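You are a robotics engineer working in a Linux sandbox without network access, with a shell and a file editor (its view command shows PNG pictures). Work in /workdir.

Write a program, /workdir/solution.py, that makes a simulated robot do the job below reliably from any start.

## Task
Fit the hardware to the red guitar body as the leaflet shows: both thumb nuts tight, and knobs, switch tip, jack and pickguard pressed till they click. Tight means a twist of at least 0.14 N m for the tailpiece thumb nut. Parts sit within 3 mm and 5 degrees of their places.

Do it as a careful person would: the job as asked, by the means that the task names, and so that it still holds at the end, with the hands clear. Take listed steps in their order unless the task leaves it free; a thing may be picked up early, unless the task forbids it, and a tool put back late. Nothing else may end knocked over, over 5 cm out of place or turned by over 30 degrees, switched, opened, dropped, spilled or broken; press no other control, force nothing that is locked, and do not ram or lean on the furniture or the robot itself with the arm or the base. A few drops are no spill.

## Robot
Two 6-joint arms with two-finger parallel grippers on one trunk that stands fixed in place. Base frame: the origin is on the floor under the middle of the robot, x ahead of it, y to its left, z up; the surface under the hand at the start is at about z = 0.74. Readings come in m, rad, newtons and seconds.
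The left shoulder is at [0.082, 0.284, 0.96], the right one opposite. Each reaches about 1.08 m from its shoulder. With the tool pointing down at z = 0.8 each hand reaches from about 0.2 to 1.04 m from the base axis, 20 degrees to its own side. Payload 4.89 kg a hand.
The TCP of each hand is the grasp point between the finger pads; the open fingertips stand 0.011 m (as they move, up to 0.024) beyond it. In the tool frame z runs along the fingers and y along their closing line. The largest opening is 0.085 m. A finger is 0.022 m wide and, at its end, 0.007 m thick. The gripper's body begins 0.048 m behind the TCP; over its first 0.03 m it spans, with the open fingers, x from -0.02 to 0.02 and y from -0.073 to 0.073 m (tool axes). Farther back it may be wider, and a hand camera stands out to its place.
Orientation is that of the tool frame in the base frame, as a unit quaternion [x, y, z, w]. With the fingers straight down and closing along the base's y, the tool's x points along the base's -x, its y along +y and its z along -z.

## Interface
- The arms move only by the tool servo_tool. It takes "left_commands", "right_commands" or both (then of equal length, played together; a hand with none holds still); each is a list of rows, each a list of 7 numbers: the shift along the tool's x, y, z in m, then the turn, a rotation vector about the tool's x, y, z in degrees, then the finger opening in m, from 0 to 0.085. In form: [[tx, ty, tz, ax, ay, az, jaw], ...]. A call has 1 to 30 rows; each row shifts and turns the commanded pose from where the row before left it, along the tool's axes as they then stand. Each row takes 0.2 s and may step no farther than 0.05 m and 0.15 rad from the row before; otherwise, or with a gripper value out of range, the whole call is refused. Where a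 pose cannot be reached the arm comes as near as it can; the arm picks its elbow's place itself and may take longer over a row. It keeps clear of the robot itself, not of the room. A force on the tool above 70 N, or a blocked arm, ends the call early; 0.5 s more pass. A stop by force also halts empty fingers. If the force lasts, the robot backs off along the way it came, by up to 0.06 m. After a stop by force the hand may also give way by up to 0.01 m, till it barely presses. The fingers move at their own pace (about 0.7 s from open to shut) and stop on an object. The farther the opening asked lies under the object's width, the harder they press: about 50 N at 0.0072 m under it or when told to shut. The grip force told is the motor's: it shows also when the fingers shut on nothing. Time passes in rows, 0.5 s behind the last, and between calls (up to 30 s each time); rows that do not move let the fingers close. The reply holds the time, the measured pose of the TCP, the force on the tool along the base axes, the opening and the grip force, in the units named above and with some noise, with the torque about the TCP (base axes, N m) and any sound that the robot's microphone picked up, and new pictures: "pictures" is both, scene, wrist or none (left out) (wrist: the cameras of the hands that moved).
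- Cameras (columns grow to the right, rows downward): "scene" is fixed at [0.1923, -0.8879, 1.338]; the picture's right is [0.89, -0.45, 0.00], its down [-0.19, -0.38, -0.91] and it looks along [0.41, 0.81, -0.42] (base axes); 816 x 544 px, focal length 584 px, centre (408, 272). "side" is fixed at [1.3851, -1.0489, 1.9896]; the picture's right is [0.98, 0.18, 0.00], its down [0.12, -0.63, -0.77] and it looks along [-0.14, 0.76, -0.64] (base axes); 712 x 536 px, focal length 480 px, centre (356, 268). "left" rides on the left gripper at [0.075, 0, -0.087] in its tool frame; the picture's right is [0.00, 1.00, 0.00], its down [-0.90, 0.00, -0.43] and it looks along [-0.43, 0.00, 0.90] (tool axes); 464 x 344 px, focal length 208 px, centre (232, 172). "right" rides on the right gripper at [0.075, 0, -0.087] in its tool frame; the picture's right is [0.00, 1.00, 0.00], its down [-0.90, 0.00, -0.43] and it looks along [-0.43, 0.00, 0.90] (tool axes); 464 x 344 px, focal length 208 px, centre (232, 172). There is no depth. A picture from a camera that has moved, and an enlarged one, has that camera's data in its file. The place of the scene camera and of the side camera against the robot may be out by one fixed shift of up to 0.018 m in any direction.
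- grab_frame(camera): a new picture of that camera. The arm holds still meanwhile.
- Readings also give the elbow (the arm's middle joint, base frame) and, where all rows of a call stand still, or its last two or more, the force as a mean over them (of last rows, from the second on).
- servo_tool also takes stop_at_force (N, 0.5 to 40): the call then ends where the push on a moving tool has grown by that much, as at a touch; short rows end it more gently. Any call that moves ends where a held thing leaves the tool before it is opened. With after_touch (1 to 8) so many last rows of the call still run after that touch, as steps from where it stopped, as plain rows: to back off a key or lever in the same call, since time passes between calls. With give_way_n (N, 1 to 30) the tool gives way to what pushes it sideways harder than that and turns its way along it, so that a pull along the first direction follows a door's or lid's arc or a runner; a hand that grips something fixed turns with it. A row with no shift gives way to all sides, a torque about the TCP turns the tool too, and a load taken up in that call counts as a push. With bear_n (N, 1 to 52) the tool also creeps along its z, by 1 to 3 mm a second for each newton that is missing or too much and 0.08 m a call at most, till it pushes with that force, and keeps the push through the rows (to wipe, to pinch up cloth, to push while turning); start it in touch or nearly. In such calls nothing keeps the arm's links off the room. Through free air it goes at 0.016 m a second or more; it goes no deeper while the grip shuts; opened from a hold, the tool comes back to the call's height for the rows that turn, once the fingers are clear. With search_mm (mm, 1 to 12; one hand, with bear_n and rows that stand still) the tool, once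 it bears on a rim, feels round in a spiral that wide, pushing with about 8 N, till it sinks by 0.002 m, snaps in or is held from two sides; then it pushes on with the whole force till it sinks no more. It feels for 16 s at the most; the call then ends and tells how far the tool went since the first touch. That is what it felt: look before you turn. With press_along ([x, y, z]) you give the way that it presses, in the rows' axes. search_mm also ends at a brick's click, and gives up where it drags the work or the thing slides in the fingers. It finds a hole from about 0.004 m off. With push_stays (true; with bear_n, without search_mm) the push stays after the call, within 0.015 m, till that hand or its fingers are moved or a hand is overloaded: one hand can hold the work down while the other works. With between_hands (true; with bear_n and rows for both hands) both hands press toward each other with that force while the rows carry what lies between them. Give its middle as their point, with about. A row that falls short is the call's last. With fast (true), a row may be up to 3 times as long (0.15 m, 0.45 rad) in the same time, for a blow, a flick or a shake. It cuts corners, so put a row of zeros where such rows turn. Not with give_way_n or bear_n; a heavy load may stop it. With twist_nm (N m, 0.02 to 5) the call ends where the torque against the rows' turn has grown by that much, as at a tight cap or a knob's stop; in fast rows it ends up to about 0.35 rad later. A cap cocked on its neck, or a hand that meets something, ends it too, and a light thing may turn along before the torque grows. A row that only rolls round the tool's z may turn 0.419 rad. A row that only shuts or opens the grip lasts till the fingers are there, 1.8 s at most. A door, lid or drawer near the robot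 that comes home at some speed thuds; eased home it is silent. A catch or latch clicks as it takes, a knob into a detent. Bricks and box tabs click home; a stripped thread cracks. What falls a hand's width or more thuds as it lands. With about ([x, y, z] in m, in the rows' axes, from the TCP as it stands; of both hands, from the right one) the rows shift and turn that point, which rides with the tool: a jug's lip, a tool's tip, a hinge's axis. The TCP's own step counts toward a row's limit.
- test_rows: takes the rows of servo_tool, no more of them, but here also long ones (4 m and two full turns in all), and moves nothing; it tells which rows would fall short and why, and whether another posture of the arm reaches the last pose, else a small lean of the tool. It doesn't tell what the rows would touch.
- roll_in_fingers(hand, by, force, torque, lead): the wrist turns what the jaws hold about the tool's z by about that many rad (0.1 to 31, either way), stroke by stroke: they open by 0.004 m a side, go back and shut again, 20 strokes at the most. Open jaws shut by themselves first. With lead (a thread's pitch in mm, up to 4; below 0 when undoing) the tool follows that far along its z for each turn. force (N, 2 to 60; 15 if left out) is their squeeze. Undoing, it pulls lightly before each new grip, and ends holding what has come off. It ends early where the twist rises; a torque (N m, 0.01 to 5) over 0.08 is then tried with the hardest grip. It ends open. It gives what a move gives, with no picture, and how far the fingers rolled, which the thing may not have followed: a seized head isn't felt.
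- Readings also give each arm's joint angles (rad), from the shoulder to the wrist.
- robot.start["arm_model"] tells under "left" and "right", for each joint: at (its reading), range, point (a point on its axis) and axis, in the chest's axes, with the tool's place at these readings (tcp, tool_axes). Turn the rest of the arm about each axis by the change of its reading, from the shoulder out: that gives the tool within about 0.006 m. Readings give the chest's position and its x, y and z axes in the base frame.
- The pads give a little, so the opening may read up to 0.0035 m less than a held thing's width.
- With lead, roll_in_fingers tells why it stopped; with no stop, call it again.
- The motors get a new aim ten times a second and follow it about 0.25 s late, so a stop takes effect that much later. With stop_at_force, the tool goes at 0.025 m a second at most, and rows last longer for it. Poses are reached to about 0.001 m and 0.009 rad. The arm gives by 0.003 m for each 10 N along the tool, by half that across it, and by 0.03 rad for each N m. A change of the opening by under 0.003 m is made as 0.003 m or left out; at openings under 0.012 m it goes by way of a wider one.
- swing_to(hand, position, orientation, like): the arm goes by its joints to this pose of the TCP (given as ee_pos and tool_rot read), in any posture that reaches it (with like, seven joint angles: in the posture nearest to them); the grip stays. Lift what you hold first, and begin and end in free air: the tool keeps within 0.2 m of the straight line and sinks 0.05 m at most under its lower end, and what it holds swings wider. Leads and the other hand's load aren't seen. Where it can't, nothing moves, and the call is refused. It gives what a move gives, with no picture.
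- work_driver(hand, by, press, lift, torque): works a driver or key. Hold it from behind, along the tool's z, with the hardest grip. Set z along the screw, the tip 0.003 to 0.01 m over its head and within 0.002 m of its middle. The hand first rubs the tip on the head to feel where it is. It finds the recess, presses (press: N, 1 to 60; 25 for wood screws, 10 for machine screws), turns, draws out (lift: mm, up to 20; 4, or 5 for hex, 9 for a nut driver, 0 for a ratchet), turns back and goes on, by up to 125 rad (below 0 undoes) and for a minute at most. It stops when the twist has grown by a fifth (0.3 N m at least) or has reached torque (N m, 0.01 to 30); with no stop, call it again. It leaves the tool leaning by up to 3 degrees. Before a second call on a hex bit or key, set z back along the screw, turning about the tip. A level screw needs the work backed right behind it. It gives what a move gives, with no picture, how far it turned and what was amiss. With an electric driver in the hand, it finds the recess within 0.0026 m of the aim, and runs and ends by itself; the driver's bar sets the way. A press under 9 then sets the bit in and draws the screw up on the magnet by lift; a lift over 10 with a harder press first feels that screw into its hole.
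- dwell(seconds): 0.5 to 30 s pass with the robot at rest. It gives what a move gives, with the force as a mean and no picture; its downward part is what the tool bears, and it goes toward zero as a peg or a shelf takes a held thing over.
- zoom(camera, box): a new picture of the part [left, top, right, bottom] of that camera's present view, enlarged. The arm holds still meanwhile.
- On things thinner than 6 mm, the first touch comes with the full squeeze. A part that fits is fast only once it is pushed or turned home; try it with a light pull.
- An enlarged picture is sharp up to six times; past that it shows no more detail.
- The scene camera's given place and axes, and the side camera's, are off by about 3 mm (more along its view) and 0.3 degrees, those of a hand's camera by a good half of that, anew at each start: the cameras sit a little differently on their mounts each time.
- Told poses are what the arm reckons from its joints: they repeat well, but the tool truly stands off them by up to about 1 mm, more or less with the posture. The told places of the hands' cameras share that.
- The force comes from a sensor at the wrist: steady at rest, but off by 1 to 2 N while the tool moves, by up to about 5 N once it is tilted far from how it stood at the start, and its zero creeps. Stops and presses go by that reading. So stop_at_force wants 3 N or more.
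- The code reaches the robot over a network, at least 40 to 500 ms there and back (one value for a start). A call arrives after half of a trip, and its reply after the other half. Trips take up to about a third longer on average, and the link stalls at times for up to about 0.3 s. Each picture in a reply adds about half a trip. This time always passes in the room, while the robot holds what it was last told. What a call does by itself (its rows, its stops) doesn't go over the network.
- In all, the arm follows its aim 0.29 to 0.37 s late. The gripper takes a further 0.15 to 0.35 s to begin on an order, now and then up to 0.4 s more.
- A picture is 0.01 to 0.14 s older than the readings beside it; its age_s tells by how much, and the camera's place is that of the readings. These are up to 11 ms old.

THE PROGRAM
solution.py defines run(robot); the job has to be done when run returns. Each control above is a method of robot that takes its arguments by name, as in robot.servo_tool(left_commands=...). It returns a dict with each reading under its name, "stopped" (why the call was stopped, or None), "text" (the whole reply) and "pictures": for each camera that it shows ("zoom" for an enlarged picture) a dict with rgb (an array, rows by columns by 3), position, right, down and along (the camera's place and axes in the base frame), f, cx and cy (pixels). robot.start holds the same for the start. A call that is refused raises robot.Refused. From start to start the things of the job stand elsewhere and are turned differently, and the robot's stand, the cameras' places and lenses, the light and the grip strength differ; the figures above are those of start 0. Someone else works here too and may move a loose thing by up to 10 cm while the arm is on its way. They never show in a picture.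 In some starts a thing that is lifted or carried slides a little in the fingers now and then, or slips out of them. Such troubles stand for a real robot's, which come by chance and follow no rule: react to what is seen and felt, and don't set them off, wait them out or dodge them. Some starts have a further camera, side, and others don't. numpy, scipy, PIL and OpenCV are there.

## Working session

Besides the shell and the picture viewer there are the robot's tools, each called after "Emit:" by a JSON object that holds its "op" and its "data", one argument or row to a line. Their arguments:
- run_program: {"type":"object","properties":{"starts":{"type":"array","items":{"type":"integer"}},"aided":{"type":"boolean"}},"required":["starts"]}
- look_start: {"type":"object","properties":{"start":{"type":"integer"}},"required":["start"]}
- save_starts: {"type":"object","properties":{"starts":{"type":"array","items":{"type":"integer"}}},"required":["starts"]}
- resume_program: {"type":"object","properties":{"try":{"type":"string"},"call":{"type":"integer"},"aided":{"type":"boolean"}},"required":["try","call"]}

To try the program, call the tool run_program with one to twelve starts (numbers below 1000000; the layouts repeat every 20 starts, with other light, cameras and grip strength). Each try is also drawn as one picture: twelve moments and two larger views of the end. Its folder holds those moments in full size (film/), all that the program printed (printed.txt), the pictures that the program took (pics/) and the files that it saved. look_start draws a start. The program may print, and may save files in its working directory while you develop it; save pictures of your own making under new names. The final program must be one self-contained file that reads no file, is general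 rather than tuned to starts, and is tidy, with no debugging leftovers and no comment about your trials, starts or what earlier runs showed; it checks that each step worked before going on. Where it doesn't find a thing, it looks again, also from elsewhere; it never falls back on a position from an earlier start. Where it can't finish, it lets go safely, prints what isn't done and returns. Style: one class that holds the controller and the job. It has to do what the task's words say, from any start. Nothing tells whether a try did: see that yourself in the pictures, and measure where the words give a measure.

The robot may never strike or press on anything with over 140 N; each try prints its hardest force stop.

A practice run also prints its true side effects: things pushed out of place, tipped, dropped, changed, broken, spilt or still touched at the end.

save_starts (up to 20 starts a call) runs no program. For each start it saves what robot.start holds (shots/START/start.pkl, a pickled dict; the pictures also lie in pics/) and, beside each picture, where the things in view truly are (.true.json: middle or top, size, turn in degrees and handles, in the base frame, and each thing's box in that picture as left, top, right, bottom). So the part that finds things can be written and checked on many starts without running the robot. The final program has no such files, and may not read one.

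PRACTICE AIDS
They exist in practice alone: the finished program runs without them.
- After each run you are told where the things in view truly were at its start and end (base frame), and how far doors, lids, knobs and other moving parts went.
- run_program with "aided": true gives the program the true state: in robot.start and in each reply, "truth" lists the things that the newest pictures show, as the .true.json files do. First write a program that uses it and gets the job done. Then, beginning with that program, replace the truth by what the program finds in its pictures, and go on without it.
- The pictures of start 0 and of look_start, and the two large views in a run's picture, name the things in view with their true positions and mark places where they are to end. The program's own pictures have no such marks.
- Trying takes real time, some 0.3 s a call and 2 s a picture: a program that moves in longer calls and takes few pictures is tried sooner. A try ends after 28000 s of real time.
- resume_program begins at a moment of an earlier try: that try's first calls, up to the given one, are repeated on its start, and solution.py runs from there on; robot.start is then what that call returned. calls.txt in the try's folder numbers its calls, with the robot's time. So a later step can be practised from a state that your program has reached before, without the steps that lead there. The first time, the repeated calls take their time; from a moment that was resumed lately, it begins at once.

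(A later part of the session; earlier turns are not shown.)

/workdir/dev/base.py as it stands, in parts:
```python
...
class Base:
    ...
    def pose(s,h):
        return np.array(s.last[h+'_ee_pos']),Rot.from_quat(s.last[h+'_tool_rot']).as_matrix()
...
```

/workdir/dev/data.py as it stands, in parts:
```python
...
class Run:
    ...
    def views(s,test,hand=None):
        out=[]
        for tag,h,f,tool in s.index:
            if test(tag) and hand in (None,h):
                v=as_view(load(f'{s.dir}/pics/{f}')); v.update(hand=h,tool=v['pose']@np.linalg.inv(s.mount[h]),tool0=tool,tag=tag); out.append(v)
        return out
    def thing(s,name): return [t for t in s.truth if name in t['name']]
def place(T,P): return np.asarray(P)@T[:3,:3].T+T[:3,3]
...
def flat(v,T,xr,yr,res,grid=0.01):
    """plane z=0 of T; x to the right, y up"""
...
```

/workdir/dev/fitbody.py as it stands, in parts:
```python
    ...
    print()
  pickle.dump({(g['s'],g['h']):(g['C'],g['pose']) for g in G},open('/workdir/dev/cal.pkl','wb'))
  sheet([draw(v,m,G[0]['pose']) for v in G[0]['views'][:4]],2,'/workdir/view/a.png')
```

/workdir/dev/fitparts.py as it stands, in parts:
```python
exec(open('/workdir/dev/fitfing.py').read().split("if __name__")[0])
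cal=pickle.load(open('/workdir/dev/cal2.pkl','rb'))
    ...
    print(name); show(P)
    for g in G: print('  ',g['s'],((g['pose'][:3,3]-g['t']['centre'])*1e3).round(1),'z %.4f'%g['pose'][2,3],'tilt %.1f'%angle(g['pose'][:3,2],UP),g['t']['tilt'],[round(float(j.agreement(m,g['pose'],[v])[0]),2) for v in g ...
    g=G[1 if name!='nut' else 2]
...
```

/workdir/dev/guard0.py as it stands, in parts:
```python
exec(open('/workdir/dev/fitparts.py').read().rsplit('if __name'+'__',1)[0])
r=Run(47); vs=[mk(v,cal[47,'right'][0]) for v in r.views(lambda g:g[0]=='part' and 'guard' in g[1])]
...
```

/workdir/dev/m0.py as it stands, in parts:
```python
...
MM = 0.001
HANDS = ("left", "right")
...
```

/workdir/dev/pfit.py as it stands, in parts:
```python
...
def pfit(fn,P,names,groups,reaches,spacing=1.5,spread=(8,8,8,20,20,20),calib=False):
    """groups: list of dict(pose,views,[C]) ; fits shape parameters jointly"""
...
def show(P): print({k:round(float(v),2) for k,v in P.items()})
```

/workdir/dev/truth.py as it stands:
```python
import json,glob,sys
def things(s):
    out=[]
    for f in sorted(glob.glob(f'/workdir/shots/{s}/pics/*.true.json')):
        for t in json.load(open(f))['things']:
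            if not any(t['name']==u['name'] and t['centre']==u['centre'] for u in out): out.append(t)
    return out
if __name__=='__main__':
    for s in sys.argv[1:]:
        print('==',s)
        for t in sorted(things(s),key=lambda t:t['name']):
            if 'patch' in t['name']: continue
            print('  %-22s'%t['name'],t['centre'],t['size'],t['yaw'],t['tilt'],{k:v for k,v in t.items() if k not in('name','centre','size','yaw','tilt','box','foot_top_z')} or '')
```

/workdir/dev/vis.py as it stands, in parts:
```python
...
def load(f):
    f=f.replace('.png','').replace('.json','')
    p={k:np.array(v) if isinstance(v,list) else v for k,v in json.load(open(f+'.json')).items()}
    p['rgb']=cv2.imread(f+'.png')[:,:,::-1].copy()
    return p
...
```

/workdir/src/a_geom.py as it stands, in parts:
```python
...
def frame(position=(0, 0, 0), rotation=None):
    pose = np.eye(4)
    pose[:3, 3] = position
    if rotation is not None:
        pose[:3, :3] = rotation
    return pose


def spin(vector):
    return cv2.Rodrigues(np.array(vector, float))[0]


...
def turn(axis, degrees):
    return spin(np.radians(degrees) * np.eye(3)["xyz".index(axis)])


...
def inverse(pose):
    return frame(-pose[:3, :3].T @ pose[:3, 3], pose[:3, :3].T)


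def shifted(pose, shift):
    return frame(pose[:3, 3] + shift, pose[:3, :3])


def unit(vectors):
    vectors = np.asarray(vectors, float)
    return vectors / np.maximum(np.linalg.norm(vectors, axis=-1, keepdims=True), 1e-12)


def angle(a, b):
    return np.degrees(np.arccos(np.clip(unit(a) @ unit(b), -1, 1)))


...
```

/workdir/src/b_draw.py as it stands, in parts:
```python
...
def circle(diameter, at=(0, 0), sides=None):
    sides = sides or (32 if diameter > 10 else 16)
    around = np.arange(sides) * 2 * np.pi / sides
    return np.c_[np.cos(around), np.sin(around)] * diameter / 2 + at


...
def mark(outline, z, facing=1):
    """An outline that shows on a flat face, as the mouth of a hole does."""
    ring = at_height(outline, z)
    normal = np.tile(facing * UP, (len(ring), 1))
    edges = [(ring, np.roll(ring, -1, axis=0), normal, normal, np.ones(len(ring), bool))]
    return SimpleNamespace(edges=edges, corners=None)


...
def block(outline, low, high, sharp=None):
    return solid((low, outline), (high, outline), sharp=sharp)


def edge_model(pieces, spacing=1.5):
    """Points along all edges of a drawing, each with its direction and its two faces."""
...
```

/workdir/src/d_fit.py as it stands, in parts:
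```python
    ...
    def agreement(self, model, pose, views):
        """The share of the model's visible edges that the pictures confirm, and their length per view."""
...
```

View /workdir/view/a.png

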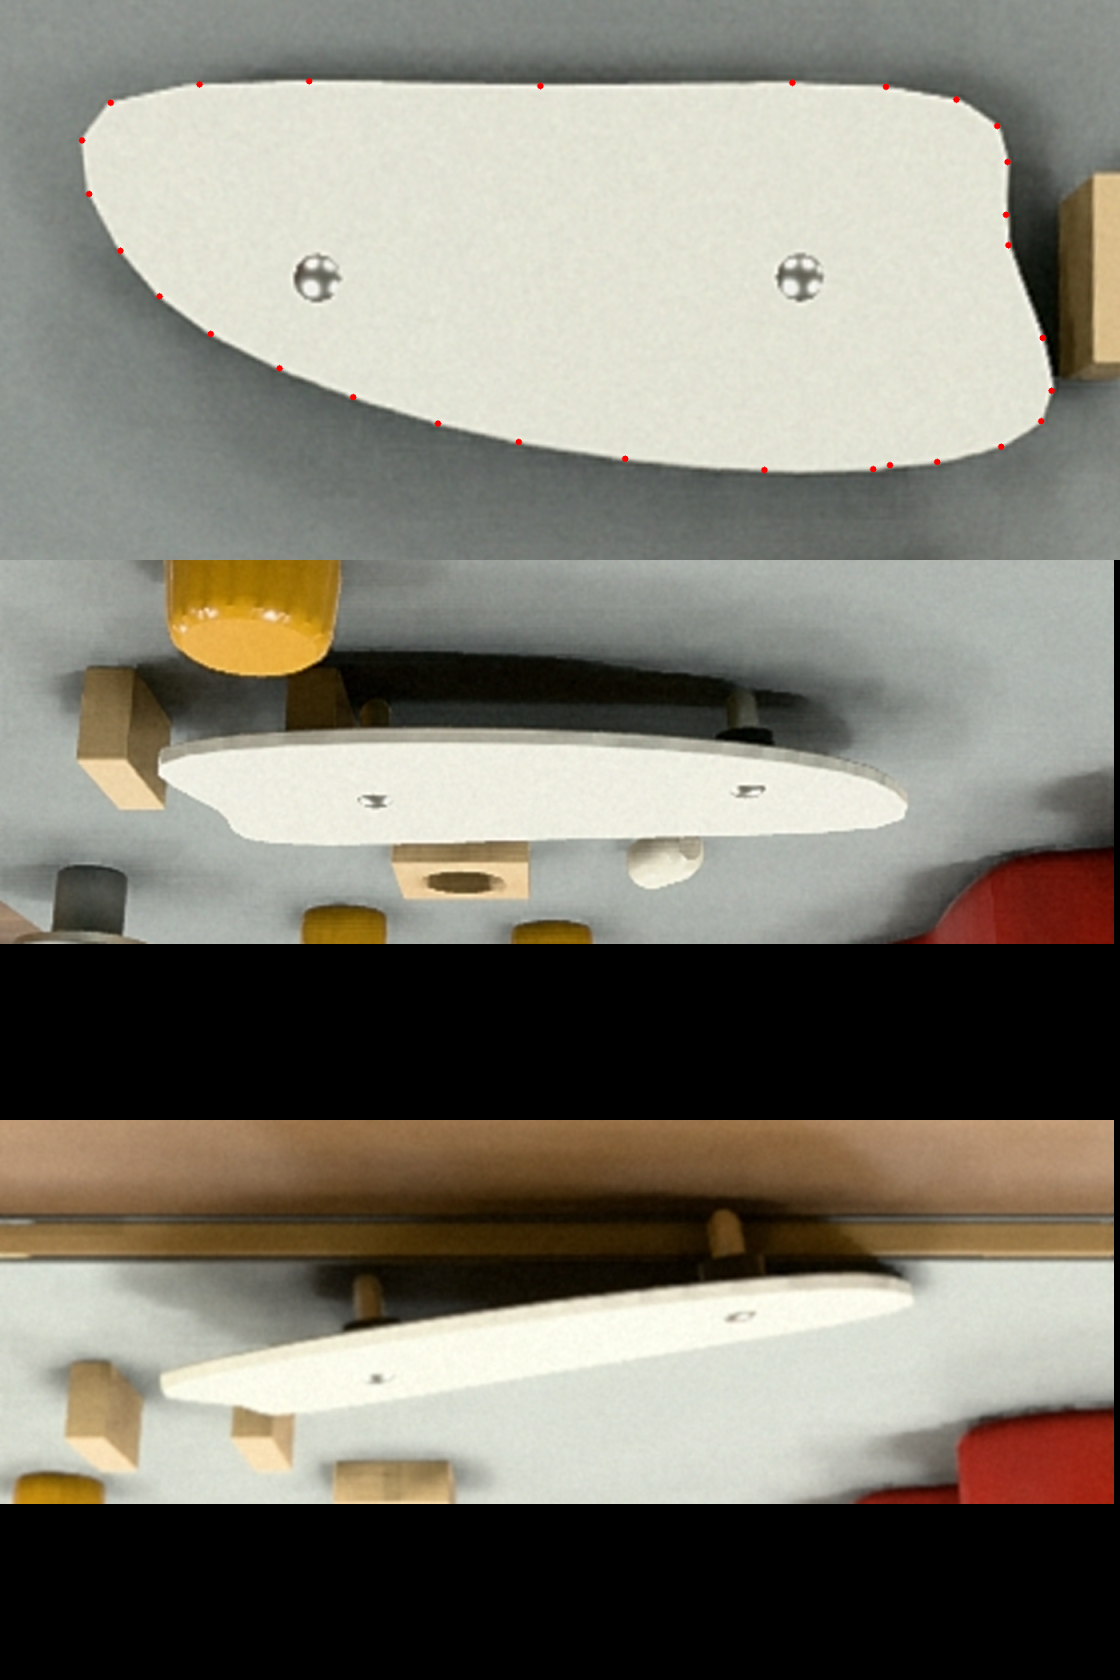

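```bash
cd /workdir && cat > dev/guard1.py <<'E'
exec(open('/workdir/dev/fitparts.py').read().rsplit('if __name'+'__',1)[0])
O=np.array([(-59.8, 17.5), (-58.9, 10.8), (-55.0, 3.7), (-50.1, -2.0), (-43.7, -6.7), (-35.1, -11.0), (-25.9, -14.6), (-15.3, -17.9), (-5.2, -20.2), (8.1, -22.3), (25.5, -23.7), (39.1, -23.6), (47.1, -22.7), (55.1, -20.8), (60.1, -17.6), (61.4, -13.8), (60.3, -7.2), (56.0, 4.4), (55.9, 14.8), (54.6, 19.3), (49.5, 22.6), (40.7, 24.2), (29.0, 24.7), (-2.5, 24.3), (-31.4, 24.9), (-45.1, 24.5), (-56.2, 22.2)])
N=unit((np.roll(O,-1,0)-np.roll(O,1,0))[:,::-1]*[1,-1])
def guard(hi,t,sd,sz,bd,b0,pd,lo,**o):
    out=O+N*np.array([o['o%d'%k] for k in range(len(O))])[:,None]
    P=[block(out,hi-t,hi,sharp=(1,))]
    for s in (1,-1): P+=[mark(circle(sd,(30*s,0)),sz),rod(bd,b0,hi-t,(30*s,0),sharp=(0,)),rod(pd,lo,b0,(30*s,0),sharp=())]
    return P
P=dict(hi=8,t=2.4,sd=6,sz=8.2,bd=9,b0=0,pd=4.2,lo=-8,**{'o%d'%k:0 for k in range(len(O))})
m=edge_model(guard(**P),1.0); G=[]
for s in (40,47,50,51):
    r=Run(s); t=r.thing('guard')[0]
    vs=[mk(v,cal[s,'right'][0]) for v in r.views(lambda g:g[0]=='part' and 'guard' in g[1])]
    Rs=[turn('z',t['yaw']+a)@spin(np.radians(t['tilt'])*np.array([np.cos(b),np.sin(b),0])) for a in (0,180) for b in np.arange(8)*np.pi/4]
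    ps=[j.fit(m,frame(t['centre'],R),vs,(5,4,2.5,1.5,1)) for R in Rs]; sc=[j.agreement(m,p,vs)[0] for p in ps]
    G.append(dict(s=s,pose=ps[int(np.argmax(sc))],views=vs,t=t))
for rnd in range(3):
    P=pfit(guard,P,[k for k in P if k!='hi'],G,[1.5,1.2,1,.8,.6] if rnd==0 else [.7,.5,.5,.4],1.0)
    m=edge_model(guard(**P),1.0)
    for g in G:
        for v in g['views']:
            p=j.fit(m,g['pose'],[v],(1,0.6,0.4),(g['pose'],v.pose[:3,:3],(.5,.5,.05,.02,.02,.02))); v.pose=shifted(v.pose,g['pose'][:3,3]-p[:3,3])
show({k:v for k,v in P.items() if k[0]!='o'})
print([tuple(p) for p in (O+N*np.array([P['o%d'%k] for k in range(len(O))])[:,None]).round(1).tolist()])
for g in G: print('  ',g['s'],((g['pose'][:3,3]-g['t']['centre'])*1e3).round(1),'tilt %.1f'%angle(g['pose'][:3,2],UP),g['t']['tilt'],[round(float(j.agreement(m,g['pose'],[v])[0]),2) for v in g['views']],place(g['pose'],np.array([[30,0,-8],[-30,0,-8]])*MM)[:,2])
# ortho map in the body frame
cal1=pickle.load(open('/workdir/dev/cal.pkl','rb'))
r=Run(34); ims=[]
for z,xr in ((0,(-0.2,0.2)),(-0.026,(0.18,0.42))):
    acc=0;w=0
    for h in HANDS:
        C,B=cal1[34,h]; B=frame([B[0,3],B[1,3],0.787+z],turn('z',-90))
        for v in r.views(lambda t:t[0]=='tile',h):
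            v['pose']=v['pose']@C
            im=flat(v,B,xr,(-0.18,0.16),0.0004,0).astype(float); v['rgb']=np.pad(np.full((340,460,3),255,np.uint8),((2,2),(2,2),(0,0)))
            k=flat(v,B,xr,(-0.18,0.16),0.0004,0)[...,:1]>250
            L=place(inverse(B),v['pose'][:3,3]); xs,ys=np.meshgrid(np.arange(xr[0],xr[1],0.0004),np.arange(0.16,-0.18,-0.0004))
            k=k*np.exp(-np.hypot(xs-L[0],ys-L[1])[...,None]/0.004); acc=acc+im*k; w=w+k
    im=(acc/np.maximum(w,1e-200)).astype(np.uint8)
    for k in np.arange(-42,43)*0.01:
        x=int(round((k-xr[0])/0.0004)); y=int(round((0.16-k)/0.0004)); c=(0,255,0) if round(k*100)%5==0 else (0,160,255)
        if 0<=x<im.shape[1]: im[::5,x]=c
        if 0<=y<im.shape[0]: im[y,::5]=c
    ims.append(im)
cv2.imwrite('/workdir/view/a.png',np.hstack(ims)[...,::-1])
E
python3 dev/guard1.py
```

```text
{'hi': 8.0, 't': 2.49, 'sd': 5.85, 'sz': 8.43, 'bd': 9.05, 'b0': -1.02, 'pd': 5.07, 'lo': -7.95}
[(-59.5, 17.4), (-58.9, 10.8), (-55.1, 3.6), (-50.2, -2.1), (-43.8, -6.8), (-35.2, -11.2), (-25.9, -14.7), (-15.3, -18.0), (-5.2, -20.3), (8.1, -22.5), (25.5, -24.0), (39.1, -23.8), (47.1, -22.9), (55.2, -21.0), (60.3, -17.7), (61.5, -13.8), (60.2, -7.2), (56.0, 4.4), (55.9, 14.8), (54.5, 19.2), (49.4, 22.3), (40.7, 23.8), (29.0, 24.4), (-2.5, 24.1), (-31.4, 24.6), (-45.1, 24.2), (-56.1, 22.0)]
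   40 [-2.4  1.2  0.7] tilt 21.7 22 [0.71, 0.81, 0.84, 0.85, 0.82] [0.7417 0.7507]
   47 [2.  0.1 1.3] tilt 1.7 2 [0.95, 0.83, 0.86, 0.79, 0.8] [0.7521 0.7505]
   50 [-1.5  0.3  0.5] tilt 31.3 31 [0.72, 0.7, 0.81, 0.77, 0.77] [0.7507 0.7506]
   51 [-1.4  0.7  0.5] tilt 12.1 12 [0.82, 0.75, 0.84, 0.75, 0.73] [0.7503 0.743 ]
```

View /workdir/view/a.png

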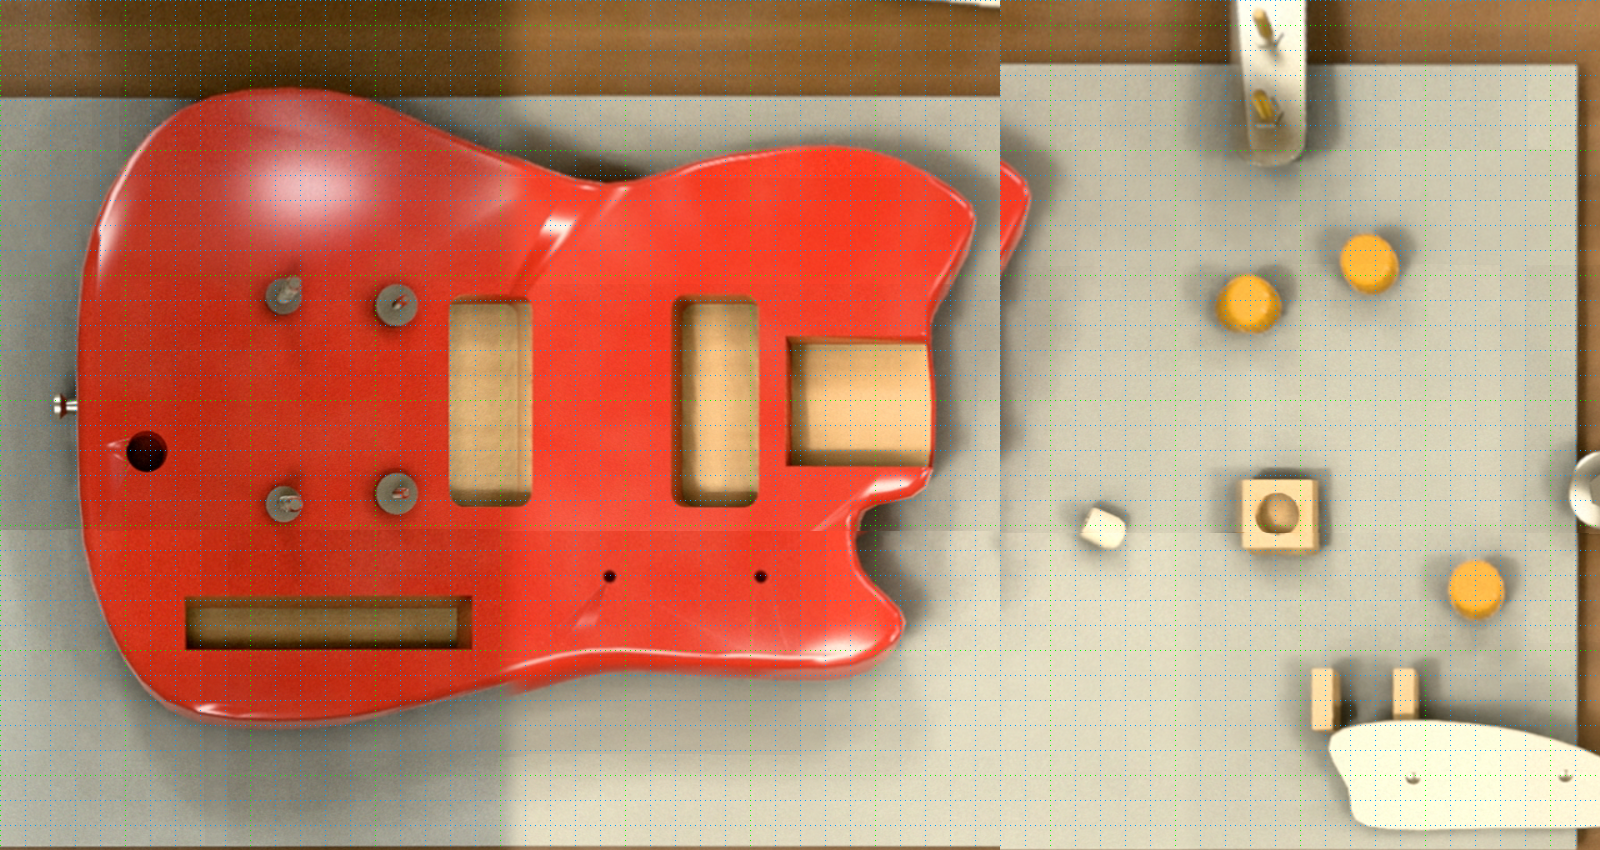

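```bash
cd /workdir && cat start0/pics/000_left.json; echo; python3 - <<'E'
import pickle,numpy as np
s=pickle.load(open('shots/0/start.pkl','rb'))
print([k for k in s]); print(s['text'][:1500] if 'text' in s else '')
m=s['arm_model']['right']
for k in m: print(k,np.round(m[k],3).tolist())
E
python3 - <<'E'
import sys; sys.path.insert(0,'/workdir/dev')
from truth import things
for s in range(20):
    T=things(s); b=[t for t in T if 'body' in t['name']][0]['centre']
    f=lambda n:' '.join('(%d,%d|%d)'%(round(-(t['centre'][1]-b[1]-.006)*1e3),round((t['centre'][0]-b[0]-.001)*1e3),t['tilt']) for t in T if n in t['name'])
    print(s,b[:2],'G',f('guard'),'T',f('tip'),'P',f('plate'),'J',f('jack'))
E
```

```text
{"position": [0.5573, 0.3743, 1.1522], "right": [0.0028, 1.0, 0.0004], "down": [0.9031, -0.0028, 0.4294], "along": [0.4294, -0.0008, -0.9031], "f": 207.7, "cx": 232.0, "cy": 172.0, "age_s": 0.019}
['stopped', 'text', 'clock', 'left_ee_pos', 'left_tool_rot', 'left_force', 'left_torque', 'left_opening', 'left_grasp_force', 'left_joint angles', 'left_elbow', 'right_ee_pos', 'right_tool_rot', 'right_force', 'right_torque', 'right_opening', 'right_grasp_force', 'right_joint angles', 'right_elbow', 'chest position', 'chest axes', 'pictures', 'arm_model']
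clock: 0.0
left_ee_pos: [0.6316, 0.3746, 1.0644]
left_tool_rot: [0.002, 1.0, 0.0, 0.0]
left_force: [0.0, 0.0, 0.0]
left_torque: [0.0, 0.0, 0.0]
left_opening: 0.0853
left_grasp_force: 0.1
left_joint angles: [-0.157, 0.171, 0.0, 1.587, 1.756, 1.571, -0.159]
left_elbow: [0.1331, 0.424, 1.3791]
right_ee_pos: [0.5405, -0.1488, 1.1025]
right_tool_rot: [0.001, 1.0, 0.0, 0.0]
right_force: [0.0, 0.0, 0.0]
right_torque: [0.0, 0.0, 0.0]
right_opening: 0.0853
right_grasp_force: 0.1
right_joint angles: [0.269, 0.106, 0.0, 1.562, 1.669, 1.571, 0.271]
right_elbow: [0.1008, -0.401, 1.383]
chest position: [-0.0002, 0.0001, 0.96]
chest axes: [[1.0, -0.0004, 0.0], [0.0004, 1.0, 0.0], [0.0, 0.0, 1.0]]
at [0.269, 0.106, 0.0, 1.562, 1.669, 1.571, 0.271]
range [[-2.967, 2.967], [-1.658, 1.955], [0.0, 0.0], [0.035, 2.862], [-1.152, 4.765], [-2.967, 2.967], [-3.054, 3.054]]
point [[0.06, -0.42, 0.0], [0.023, -0.287, 0.0], [0.023, -0.287, 0.0], [0.102, -0.401, 0.423], [0.478, -0.298, 0.384], [0.444, -0.175, 0.384], [0.54, -0.149, 0.284]]
axis [[0.0, 0.0, 1.0], [-0.266, 0.964, 0.0], [0.0, 0.0, 0.0], [-0.266, 0.964, 0.0], [0.266, -0.964, 0.0], [-0.964, -0.266, -0.0], [0.0, -0.0, -1.0]]Traceback (most recent call last):
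  File "<stdin>", line 5, in <module>
    return _wrapfunc(a, 'round', decimals=decimals, out=out)
    return _wrapit(obj, method, *args, **kwds)
    result = getattr(arr, method)(*args, **kwds)
numpy._core._exceptions._UFuncOutputCastingError: Cannot cast ufunc 'multiply' output from dtype('float64') to dtype('bool') with casting rule 'same_kind'
Traceback (most recent call last):
  File "<stdin>", line 4, in <module>
IndexError: list index out of range
```

```bash
cd /workdir && python3 - <<'E'
import sys,pickle; sys.path.insert(0,'/workdir/dev')
m=pickle.load(open('shots/0/start.pkl','rb'))['arm_model']['right']
print({k:v for k,v in m.items() if k not in('at','range','point','axis')})
from truth import things
print(sorted({t['name'] for t in things(0)}))
for s in range(20):
    T=things(s); b=[t for t in T if 'body' in t['name']]
    if not b: print(s,'no body'); continue
    b=b[0]['centre']
    f=lambda n:' '.join('(%d,%d|%d)'%(round(-(t['centre'][1]-b[1]-.006)*1e3),round((t['centre'][0]-b[0]-.001)*1e3),t['tilt']) for t in T if n in t['name'])
    print(s,b[:2],'G',f('guard'),'T',f('tip'),'P',f('plate'),'J',f('jack'))
E
```

```text
{'slides': [False, False, False, False, False, False, False], 'tcp': [0.5404, -0.1486, 0.1424], 'tool_axes': [[-1.0, 0.0016, -0.0004], [0.0016, 1.0, -0.0005], [0.0004, -0.0005, -1.0]]}
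['amber control knob', 'black bar pickup', 'blue patch plug', 'control plate', 'cream bar pickup', 'output jack cup', 'raised pickguard', 'red patch plug', 'six-saddle bridge', 'stop tailpiece', 'switch tip', 'tailpiece thumb nut']
0 no body
1 no body
2 no body
3 [0.784, -0.005] G (358,-177|34) T (358,166|90) P (295,150|8) J (144,-172|0)
4 [0.734, -0.005] G (406,-183|12) T (400,147|90) P (326,95|0) J (255,-26|0)
5 no body
6 [0.734, -0.055] G (94,-169|31) T (247,-21|90) P (298,115|0) J (431,80|40)
7 [0.734, -0.005] G (272,-122|2) T (250,-48|90) P (275,120|0) J (380,-14|0)
8 no body
9 [0.784, 0.045] G (386,-113|9) T (150,-198|90) P (306,144|12) J (184,-193|0)
10 [0.734, -0.005] G (288,-162|31) T (241,-97|90) P (326,95|0) J (406,-33|0)
11 [0.734, -0.005] G (254,-178|12) T (301,-6|90) P (298,118|0) J (84,-191|0)
12 [0.734, -0.005] G (379,-145|31) T (427,106|90) P (331,171|7) J (254,-171|0)
13 [0.734, -0.055] G (271,-135|2) T (393,-116|90) P (316,151|8) J (37,-166|0)
14 [0.734, 0.095] G (375,-147|31) T (222,-50|90) P (288,155|7) J (423,-35|0)
15 [0.734, -0.055] G (343,-71|31) T (254,-167|90) P (326,95|0) J (425,16|0)
16 [0.784, 0.095] G (346,-172|49) T (362,-96|90) P (326,95|0) J (246,-192|0)
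17 no body
18 no body
19 no body
```

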